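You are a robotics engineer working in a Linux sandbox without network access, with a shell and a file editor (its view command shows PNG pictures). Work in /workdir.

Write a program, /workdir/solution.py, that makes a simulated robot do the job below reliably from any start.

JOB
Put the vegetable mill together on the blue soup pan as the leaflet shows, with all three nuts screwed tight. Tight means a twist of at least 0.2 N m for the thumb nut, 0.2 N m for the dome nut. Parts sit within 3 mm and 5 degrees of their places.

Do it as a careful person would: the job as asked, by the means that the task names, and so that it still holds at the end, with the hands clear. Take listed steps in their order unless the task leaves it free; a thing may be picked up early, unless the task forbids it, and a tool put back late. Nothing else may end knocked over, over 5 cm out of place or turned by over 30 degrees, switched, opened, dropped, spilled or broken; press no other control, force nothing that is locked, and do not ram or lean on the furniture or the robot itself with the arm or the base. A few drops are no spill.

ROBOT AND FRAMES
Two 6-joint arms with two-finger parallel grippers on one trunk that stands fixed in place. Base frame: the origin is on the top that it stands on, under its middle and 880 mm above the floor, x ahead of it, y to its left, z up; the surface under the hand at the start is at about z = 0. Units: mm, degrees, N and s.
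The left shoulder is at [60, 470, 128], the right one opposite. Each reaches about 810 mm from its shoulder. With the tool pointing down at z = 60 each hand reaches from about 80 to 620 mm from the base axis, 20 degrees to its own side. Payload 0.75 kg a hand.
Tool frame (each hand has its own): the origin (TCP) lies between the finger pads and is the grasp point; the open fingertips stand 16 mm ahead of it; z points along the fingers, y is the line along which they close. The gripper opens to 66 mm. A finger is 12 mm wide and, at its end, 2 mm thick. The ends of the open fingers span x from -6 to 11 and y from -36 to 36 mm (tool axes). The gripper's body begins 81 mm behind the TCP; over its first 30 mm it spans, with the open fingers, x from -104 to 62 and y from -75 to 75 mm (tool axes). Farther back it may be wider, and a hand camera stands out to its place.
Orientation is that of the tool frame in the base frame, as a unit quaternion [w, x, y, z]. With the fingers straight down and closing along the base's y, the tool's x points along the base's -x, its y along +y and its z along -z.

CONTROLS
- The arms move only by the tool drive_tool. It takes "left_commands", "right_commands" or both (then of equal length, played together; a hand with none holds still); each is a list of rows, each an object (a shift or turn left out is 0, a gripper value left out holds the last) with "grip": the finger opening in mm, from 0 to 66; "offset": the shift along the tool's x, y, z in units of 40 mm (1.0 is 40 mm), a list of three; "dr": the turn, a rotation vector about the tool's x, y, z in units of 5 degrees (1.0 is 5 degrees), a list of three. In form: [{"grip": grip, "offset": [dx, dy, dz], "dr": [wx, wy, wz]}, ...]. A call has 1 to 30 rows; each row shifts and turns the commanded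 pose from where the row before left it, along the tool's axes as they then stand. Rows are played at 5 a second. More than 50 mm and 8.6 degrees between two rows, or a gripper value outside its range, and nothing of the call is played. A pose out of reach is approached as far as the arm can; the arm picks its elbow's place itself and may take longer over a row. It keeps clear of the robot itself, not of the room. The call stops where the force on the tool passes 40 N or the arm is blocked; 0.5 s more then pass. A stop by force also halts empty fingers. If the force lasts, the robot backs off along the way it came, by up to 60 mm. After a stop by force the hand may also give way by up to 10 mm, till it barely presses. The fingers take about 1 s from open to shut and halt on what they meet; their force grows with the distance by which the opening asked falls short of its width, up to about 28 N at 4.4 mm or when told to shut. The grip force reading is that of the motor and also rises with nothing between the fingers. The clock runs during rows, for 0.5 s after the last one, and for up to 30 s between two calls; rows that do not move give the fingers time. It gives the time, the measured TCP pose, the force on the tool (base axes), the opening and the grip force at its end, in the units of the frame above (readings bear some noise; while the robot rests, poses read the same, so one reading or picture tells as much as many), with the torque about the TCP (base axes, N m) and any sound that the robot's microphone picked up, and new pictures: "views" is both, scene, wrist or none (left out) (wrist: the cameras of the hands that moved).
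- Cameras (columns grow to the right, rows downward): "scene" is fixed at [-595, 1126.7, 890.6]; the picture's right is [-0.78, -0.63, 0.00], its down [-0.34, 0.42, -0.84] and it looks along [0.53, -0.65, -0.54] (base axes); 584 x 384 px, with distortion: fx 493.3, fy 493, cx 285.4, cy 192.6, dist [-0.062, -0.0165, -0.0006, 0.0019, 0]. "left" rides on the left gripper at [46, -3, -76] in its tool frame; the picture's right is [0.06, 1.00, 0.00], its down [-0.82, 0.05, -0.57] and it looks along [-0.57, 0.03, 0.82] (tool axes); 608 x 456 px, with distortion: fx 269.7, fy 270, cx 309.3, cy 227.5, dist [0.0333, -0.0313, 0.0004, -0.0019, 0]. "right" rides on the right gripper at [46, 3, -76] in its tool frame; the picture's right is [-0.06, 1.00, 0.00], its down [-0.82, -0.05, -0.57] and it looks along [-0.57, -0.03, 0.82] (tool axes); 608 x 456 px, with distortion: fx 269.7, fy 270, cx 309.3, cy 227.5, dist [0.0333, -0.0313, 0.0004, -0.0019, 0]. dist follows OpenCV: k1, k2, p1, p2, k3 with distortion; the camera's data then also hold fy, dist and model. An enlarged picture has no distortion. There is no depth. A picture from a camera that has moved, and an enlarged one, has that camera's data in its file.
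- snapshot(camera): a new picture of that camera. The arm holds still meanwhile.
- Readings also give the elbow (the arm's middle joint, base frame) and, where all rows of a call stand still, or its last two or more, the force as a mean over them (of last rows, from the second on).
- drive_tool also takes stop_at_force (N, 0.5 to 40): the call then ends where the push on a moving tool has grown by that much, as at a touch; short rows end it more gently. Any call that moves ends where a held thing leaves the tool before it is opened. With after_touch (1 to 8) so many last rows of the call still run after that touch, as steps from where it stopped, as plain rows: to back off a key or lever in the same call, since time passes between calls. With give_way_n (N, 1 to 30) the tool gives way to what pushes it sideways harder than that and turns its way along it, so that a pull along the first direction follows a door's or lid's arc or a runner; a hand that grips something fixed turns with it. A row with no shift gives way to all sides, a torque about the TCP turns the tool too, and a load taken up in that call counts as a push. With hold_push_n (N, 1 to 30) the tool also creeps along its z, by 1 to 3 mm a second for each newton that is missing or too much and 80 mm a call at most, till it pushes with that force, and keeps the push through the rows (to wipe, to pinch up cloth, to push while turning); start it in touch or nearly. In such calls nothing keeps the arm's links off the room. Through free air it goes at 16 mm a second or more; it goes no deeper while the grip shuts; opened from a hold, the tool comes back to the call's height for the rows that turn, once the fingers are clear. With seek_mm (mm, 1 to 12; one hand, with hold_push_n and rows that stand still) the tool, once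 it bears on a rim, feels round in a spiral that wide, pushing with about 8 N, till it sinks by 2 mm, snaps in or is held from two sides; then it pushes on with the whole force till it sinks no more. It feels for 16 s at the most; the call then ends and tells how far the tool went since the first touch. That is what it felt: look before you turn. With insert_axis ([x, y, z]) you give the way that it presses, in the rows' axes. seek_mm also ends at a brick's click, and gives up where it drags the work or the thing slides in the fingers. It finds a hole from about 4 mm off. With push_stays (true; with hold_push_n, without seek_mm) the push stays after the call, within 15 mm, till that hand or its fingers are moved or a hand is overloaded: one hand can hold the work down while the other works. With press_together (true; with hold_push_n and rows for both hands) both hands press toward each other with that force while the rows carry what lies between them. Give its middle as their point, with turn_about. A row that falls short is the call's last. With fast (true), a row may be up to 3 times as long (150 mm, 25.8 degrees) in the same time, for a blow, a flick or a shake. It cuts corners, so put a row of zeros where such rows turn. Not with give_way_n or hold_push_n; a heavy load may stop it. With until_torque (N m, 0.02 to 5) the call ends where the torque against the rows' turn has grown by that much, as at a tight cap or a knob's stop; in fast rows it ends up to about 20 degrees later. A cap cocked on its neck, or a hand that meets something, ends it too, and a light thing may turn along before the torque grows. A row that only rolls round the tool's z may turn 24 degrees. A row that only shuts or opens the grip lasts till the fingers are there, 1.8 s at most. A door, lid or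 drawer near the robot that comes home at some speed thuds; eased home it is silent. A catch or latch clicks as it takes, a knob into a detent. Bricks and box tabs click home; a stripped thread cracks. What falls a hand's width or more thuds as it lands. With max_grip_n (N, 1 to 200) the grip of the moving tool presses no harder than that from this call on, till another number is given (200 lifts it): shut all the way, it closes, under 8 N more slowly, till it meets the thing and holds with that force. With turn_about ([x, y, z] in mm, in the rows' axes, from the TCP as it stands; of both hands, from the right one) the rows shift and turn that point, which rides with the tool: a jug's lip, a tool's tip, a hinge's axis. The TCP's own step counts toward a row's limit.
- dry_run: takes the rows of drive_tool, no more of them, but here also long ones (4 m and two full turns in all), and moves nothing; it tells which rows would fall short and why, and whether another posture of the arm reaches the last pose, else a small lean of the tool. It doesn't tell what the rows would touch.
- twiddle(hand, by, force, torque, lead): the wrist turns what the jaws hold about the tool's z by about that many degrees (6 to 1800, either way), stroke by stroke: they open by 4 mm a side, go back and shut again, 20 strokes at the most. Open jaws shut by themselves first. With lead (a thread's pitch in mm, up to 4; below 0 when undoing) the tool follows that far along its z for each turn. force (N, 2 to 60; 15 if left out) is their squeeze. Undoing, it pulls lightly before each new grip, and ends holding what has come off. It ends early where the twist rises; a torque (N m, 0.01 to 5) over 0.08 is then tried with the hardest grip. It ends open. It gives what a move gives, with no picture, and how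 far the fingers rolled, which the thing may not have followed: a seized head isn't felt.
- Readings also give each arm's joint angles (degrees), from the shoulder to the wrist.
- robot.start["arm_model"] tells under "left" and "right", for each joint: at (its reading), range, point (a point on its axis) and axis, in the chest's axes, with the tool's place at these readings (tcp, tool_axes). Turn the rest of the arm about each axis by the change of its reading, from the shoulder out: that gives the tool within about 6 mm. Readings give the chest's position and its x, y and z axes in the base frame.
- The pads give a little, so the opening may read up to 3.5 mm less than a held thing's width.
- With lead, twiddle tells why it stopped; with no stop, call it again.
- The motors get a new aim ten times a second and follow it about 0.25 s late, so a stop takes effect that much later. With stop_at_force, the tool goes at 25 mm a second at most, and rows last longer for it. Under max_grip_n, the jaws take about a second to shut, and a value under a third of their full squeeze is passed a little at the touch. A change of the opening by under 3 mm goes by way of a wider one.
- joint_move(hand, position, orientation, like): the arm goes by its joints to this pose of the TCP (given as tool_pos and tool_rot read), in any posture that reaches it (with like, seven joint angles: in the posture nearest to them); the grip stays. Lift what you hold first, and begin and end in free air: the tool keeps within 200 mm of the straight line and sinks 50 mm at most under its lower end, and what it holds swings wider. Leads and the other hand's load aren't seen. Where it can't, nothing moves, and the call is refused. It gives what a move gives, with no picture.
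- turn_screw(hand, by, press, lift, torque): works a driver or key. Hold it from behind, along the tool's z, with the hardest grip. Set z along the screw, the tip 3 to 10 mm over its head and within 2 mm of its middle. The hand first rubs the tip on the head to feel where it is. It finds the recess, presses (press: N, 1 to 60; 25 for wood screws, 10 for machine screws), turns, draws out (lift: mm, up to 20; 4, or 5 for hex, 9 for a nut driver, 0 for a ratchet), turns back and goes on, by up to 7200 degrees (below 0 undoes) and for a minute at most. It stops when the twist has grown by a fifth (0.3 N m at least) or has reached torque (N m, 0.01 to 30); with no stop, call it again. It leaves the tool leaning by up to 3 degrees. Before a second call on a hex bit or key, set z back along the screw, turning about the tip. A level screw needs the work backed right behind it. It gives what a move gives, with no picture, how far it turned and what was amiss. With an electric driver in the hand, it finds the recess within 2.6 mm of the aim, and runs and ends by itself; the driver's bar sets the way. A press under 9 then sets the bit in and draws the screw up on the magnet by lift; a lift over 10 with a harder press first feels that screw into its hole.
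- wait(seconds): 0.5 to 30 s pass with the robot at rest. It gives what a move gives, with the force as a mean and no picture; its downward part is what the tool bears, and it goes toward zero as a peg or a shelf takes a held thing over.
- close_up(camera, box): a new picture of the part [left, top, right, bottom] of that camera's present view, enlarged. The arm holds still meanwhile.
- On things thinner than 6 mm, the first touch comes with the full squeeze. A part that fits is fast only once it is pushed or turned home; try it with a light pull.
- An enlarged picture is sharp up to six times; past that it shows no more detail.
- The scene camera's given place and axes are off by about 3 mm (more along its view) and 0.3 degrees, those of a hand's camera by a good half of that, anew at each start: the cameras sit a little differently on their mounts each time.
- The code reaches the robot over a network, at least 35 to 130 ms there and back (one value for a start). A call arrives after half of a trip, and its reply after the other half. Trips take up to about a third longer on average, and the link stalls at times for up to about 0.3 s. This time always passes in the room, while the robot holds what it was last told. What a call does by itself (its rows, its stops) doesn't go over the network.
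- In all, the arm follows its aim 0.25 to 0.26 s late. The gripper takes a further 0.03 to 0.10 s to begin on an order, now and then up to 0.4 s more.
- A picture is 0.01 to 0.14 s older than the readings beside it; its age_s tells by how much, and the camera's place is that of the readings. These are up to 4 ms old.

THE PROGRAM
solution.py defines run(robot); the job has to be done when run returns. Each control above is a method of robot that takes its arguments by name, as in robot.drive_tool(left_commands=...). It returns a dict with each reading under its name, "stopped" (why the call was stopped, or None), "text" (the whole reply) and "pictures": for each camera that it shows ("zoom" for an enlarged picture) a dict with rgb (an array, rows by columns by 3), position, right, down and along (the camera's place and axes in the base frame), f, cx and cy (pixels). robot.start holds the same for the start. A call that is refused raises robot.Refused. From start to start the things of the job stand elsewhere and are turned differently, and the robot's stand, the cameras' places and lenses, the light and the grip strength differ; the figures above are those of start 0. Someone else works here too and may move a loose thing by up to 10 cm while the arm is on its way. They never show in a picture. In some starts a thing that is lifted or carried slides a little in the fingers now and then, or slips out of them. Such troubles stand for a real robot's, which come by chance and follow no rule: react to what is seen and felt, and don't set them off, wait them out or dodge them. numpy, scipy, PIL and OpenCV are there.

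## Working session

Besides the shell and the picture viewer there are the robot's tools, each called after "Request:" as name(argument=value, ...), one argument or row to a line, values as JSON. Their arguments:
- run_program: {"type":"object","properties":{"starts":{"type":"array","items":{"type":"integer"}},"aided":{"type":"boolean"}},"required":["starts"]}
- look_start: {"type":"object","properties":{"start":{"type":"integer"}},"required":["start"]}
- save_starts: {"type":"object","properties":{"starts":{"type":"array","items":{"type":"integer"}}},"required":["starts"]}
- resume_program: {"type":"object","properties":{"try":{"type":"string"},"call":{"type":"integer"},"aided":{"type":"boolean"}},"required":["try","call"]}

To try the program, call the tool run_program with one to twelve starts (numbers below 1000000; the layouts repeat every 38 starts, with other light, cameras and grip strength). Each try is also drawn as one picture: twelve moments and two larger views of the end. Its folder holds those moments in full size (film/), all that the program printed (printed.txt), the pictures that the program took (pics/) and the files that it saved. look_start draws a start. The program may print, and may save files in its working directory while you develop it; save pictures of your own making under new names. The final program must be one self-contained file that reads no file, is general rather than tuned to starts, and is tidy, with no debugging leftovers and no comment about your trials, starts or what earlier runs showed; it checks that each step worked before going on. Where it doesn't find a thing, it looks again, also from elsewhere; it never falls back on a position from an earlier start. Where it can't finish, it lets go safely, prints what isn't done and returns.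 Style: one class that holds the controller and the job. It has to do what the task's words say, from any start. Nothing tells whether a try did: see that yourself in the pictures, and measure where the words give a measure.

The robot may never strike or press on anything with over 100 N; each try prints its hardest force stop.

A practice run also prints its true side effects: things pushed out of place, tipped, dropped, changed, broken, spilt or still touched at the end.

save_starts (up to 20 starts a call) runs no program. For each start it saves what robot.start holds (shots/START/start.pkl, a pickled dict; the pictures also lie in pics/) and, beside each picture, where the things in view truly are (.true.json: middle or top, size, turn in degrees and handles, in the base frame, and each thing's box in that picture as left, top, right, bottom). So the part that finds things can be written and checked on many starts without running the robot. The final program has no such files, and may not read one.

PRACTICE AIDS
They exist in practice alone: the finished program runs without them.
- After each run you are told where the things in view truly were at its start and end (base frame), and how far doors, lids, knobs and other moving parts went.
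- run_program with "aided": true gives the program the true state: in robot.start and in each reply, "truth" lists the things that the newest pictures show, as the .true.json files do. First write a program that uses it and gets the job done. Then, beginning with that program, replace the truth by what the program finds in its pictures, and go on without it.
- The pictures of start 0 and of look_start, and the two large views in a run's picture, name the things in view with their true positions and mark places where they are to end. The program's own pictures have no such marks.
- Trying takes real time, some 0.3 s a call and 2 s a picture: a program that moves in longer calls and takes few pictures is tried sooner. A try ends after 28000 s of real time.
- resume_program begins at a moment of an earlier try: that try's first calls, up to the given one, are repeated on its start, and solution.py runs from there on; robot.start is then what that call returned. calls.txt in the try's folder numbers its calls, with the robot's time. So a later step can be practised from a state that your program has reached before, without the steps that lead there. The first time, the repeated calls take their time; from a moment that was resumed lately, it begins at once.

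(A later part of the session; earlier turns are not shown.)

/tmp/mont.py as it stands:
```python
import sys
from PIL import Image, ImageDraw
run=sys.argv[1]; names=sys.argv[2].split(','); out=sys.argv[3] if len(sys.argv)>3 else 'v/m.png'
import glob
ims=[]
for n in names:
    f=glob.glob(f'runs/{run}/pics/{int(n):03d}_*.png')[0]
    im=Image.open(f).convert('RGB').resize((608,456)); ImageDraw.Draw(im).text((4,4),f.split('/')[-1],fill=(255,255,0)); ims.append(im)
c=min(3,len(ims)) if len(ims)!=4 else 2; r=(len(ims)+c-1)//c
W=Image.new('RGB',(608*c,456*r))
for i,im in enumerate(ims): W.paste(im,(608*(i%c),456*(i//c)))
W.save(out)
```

View /workdir/v/m280.png

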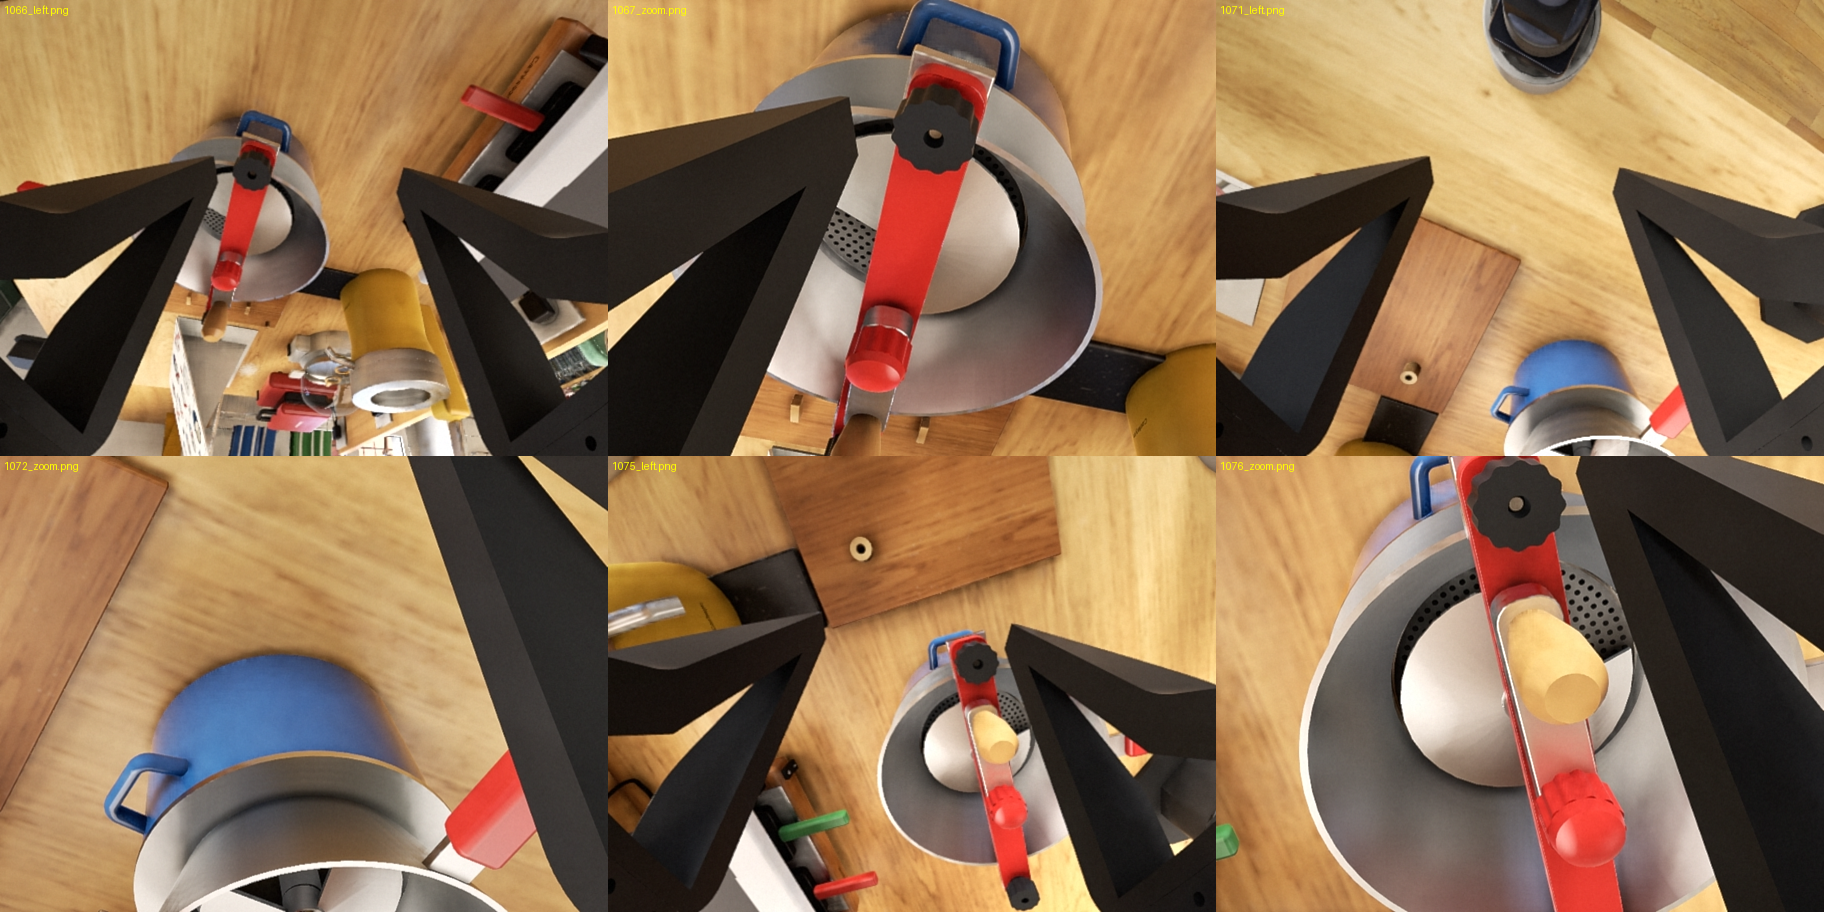

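View /workdir/v/m294.png

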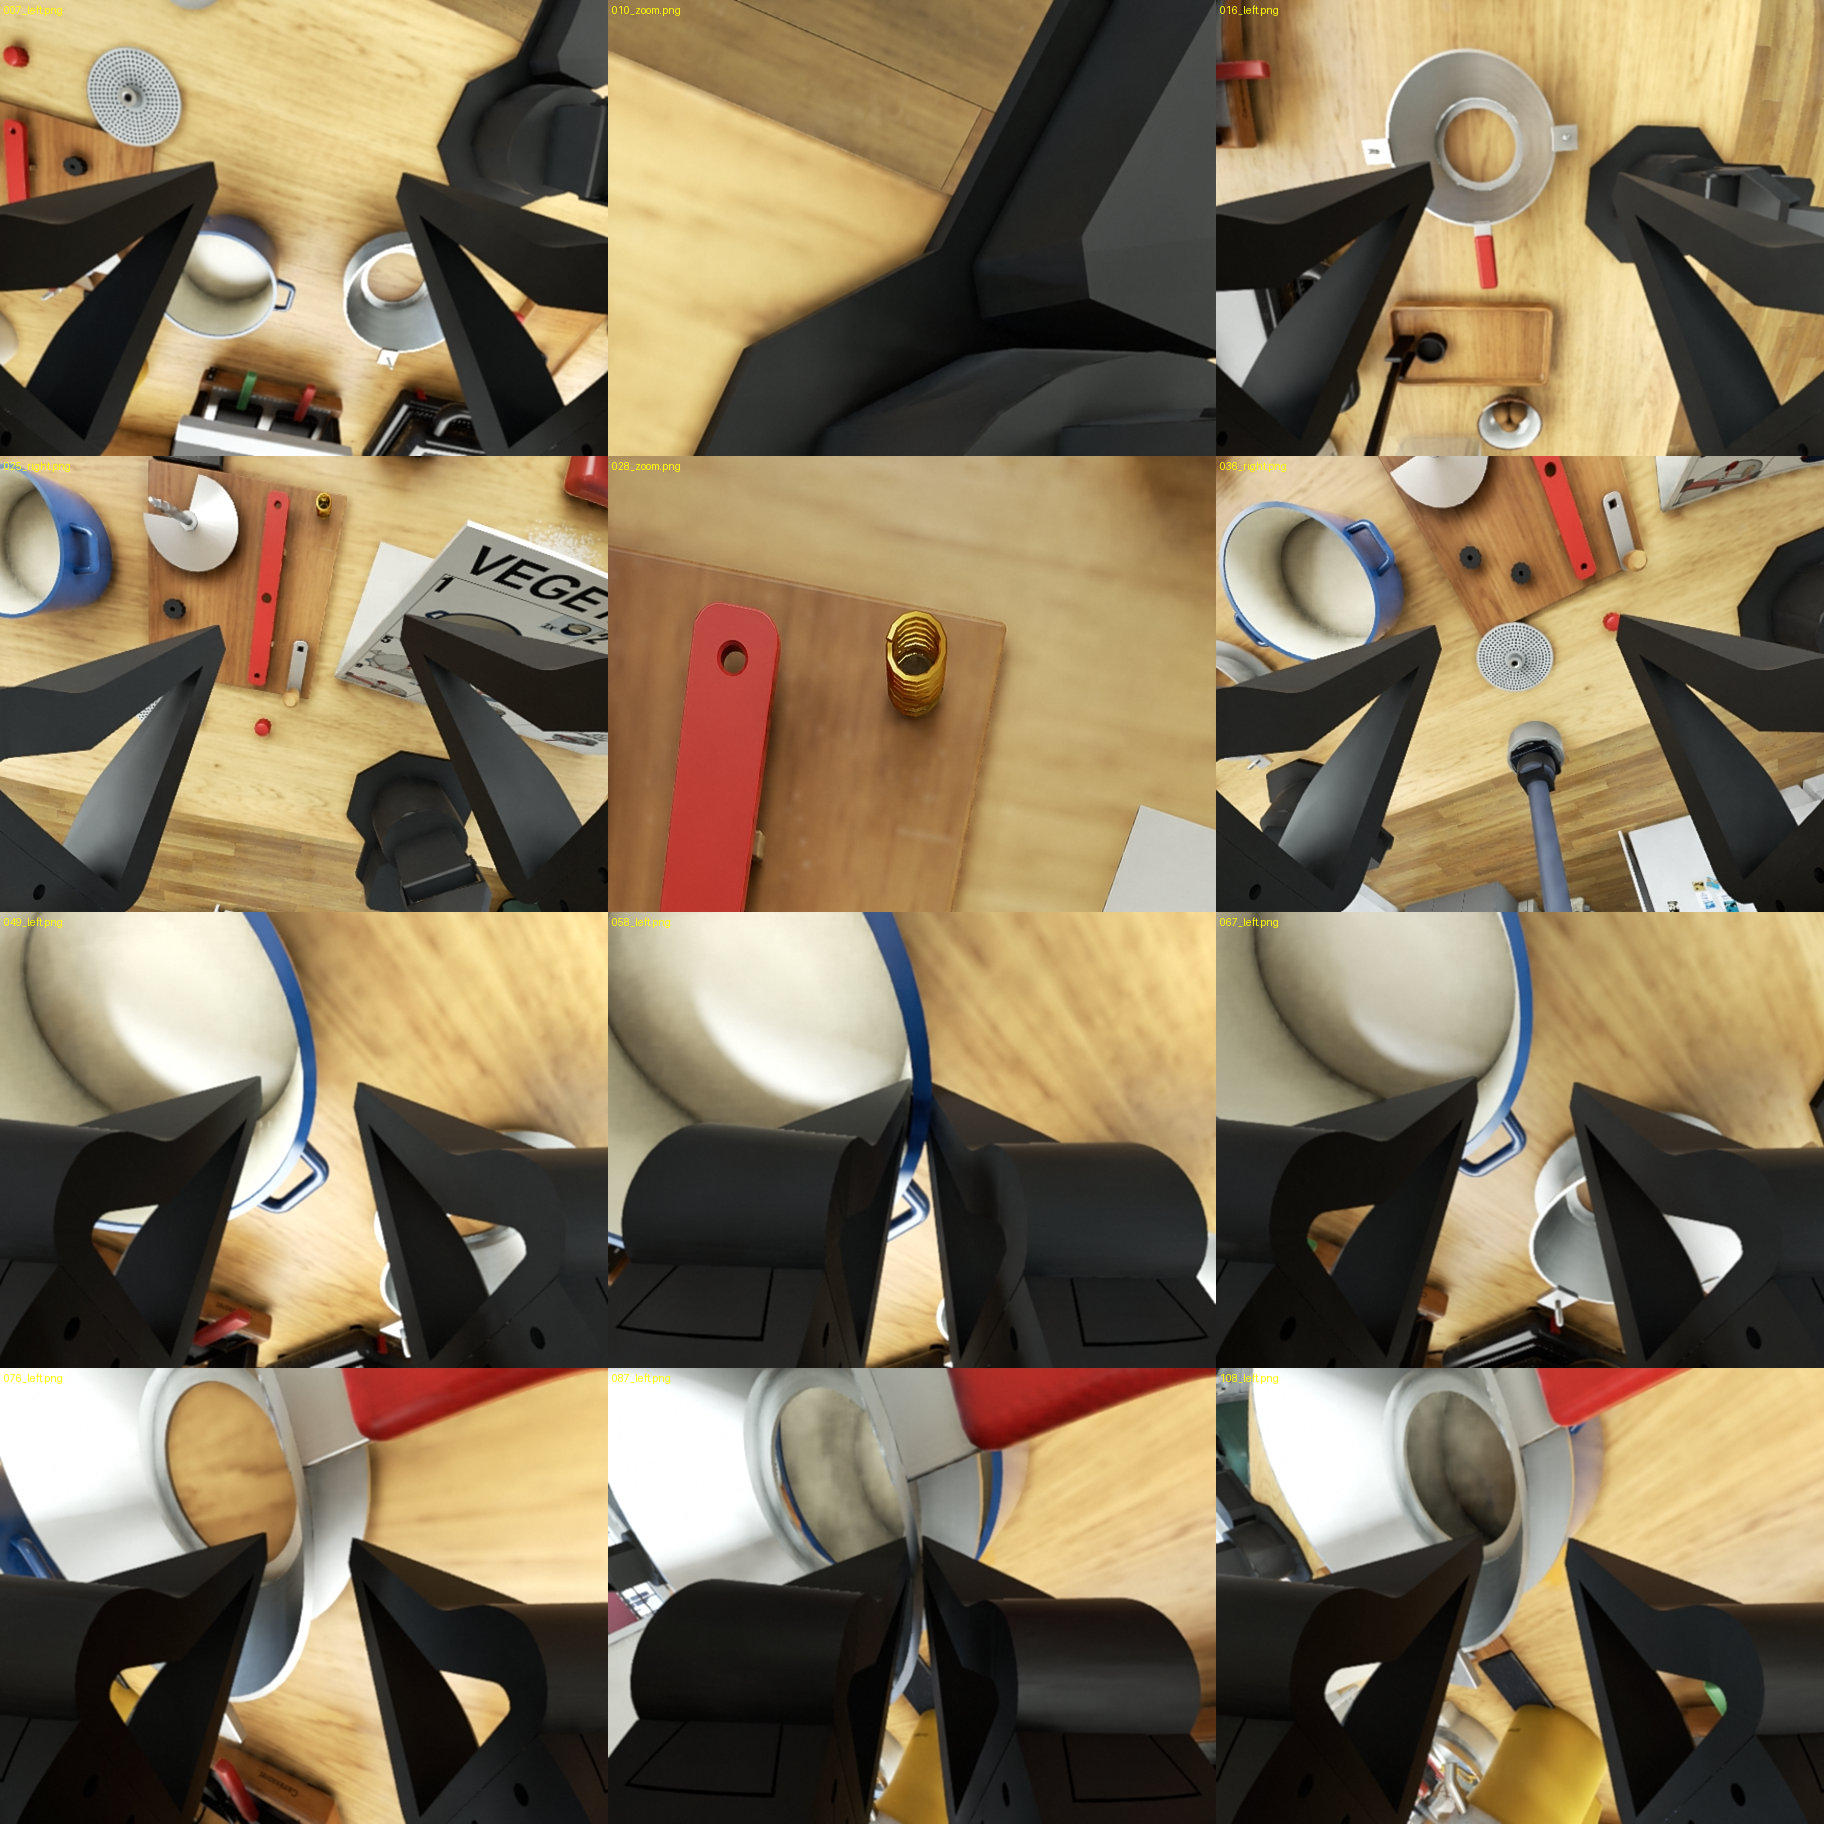

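```bash
cd /workdir; ls runs/056_start280/pics | grep png | sort -n | awk -F_ '$1>300' | awk 'NR%22==1' | cut -d_ -f1 | head -12 | paste -sd, > /tmp/l; cat /tmp/l; python3 /tmp/mont.py 056_start280 $(cat /tmp/l) v/m280b.png; cmp solution.py runs/056_start280/solution.py && echo same; grep -l "Not done" runs/056_*/printed.txt; grep -c "^class " solution.py; grep -nE "open\(|pickle|np\.load|imread|imwrite|truth" solution.py; grep -n "print(" solution.py
```

```text
307,403,543,649,760,867,1044
same
1
1941:                print(f'Setback: {trouble}.')
1969:            print('Not done: ' + '; '.join(step[0] for step in steps) + '.')
1973:            print('Not done: take the hands away.')
```

View /workdir/v/m280b.png

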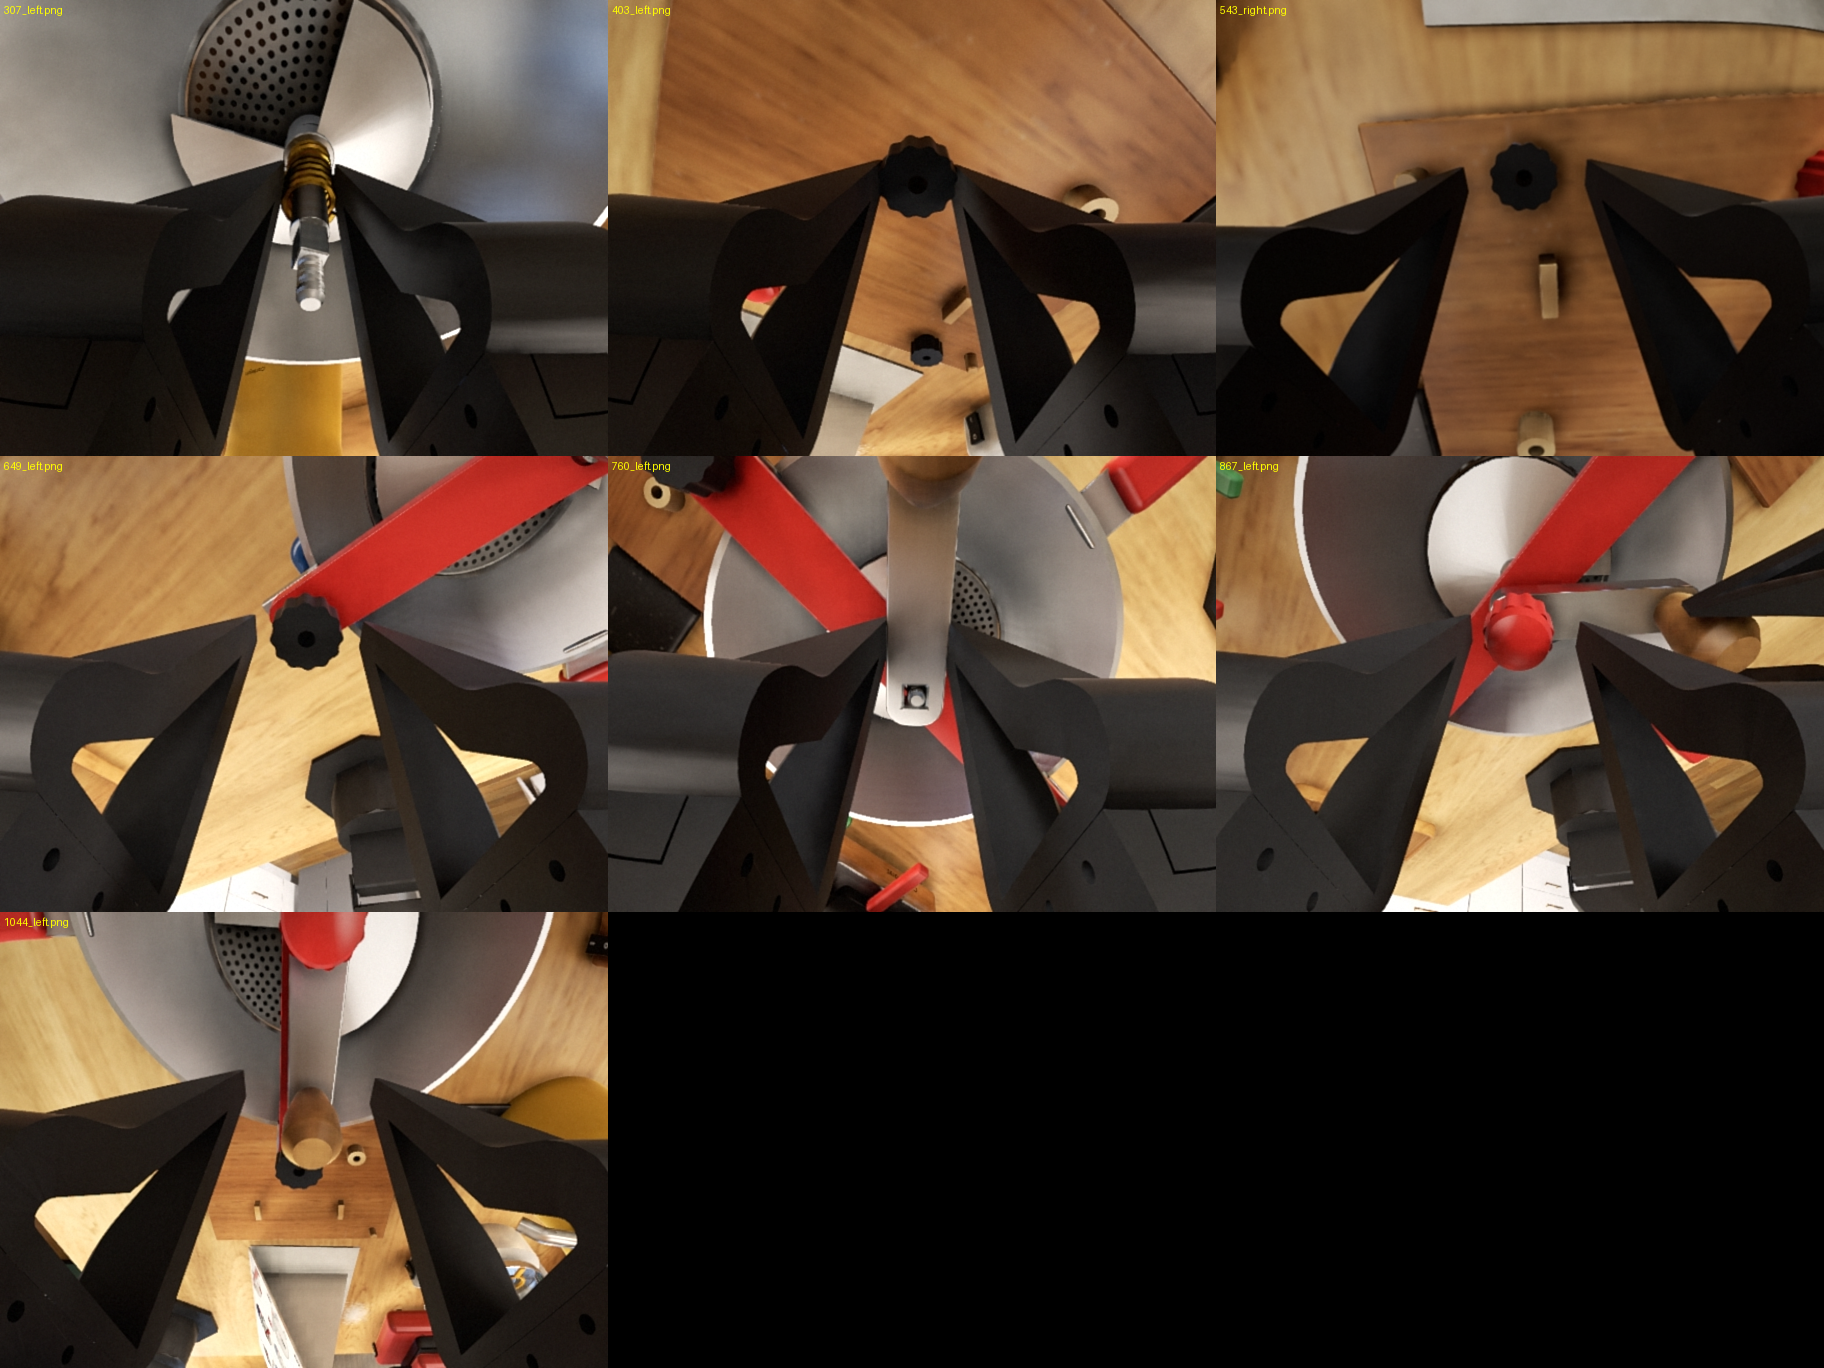

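```bash
cd /workdir; head -c 600 runs/056_start267/calls.txt; echo; for s in 267 271 276 279 280 285 286 289 294 298 301 303; do echo "== $s: $(grep -ciE 'thud|crack|clatter' runs/056_start$s/calls.txt)"; grep -iE 'left the tool|thud|crack' runs/056_start$s/calls.txt | cut -c1-60,200-420 | head -5; done; ls *.py /tmp/*.py | grep -iE 'replay|redo|offline' 
```

```text
1 1.4 s drive_tool
2 2.7 s drive_tool
3 3.8 s drive_tool
4 6.8 s drive_tool
5 8.9 s drive_tool
6 9.0 s snapshot
7 10.3 s close_up
8 10.8 s close_up
9 11.0 s close_up
10 11.2 s close_up
11 11.6 s close_up
12 12.8 s drive_tool
13 15.8 s drive_tool
14 15.8 s snapshot
15 17.0 s close_up
16 18.3 s drive_tool
17 22.4 s drive_tool
18 29.0 s drive_tool
19 29.0 s snapshot
20 29.3 s close_up
21 30.8 s close_up
22 31.0 s close_up
23 32.5 s drive_tool
24 39.0 s drive_tool
25 45.6 s drive_tool
26 45.6 s snapshot
27 47.6 s drive_tool
28 54.1 s drive_tool
29 60.7 s drive_tool
30 61.8 s drive_tool
31 61.9 s s
== 267: 0
== 271: 0
== 276: 0
== 279: 0
== 280: 0
== 285: 0
== 286: 0
== 289: 0
== 294: 0
== 298: 0
== 301: 0
== 303: 0
```

View /workdir/runs/056_start267/film.png

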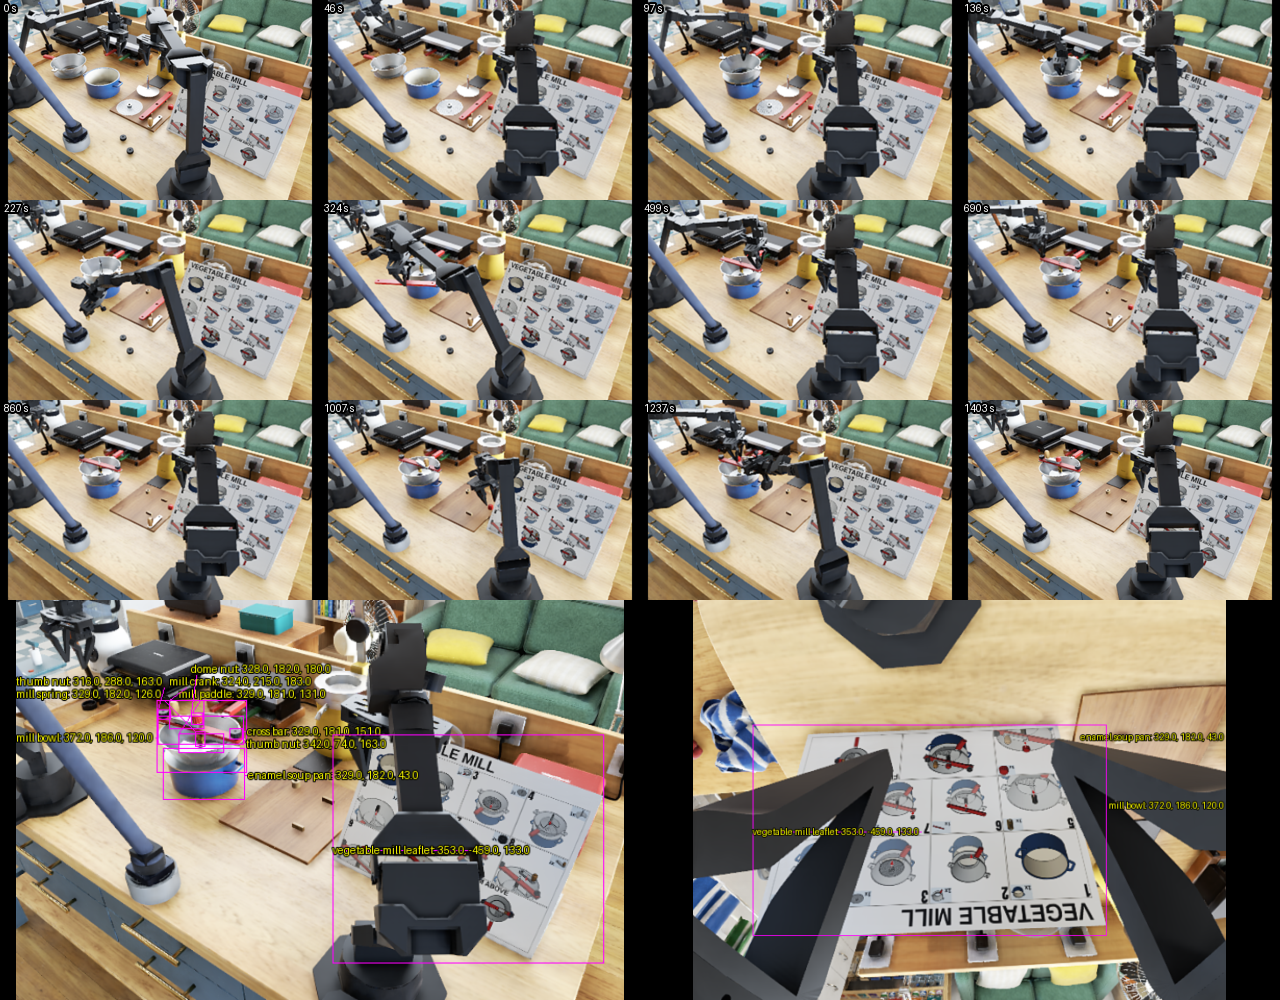

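View /workdir/runs/056_start289/film.png

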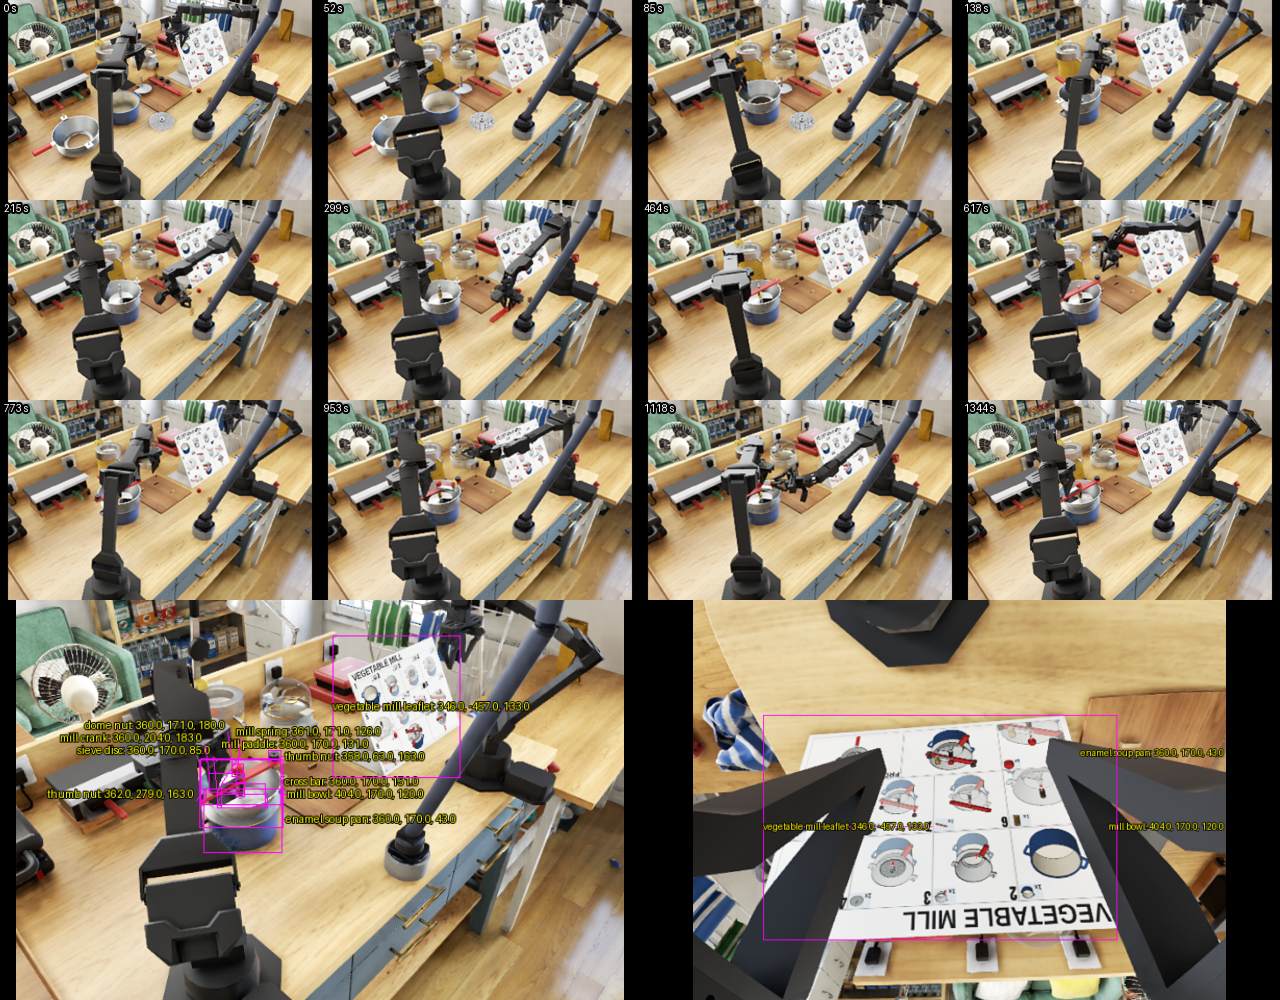

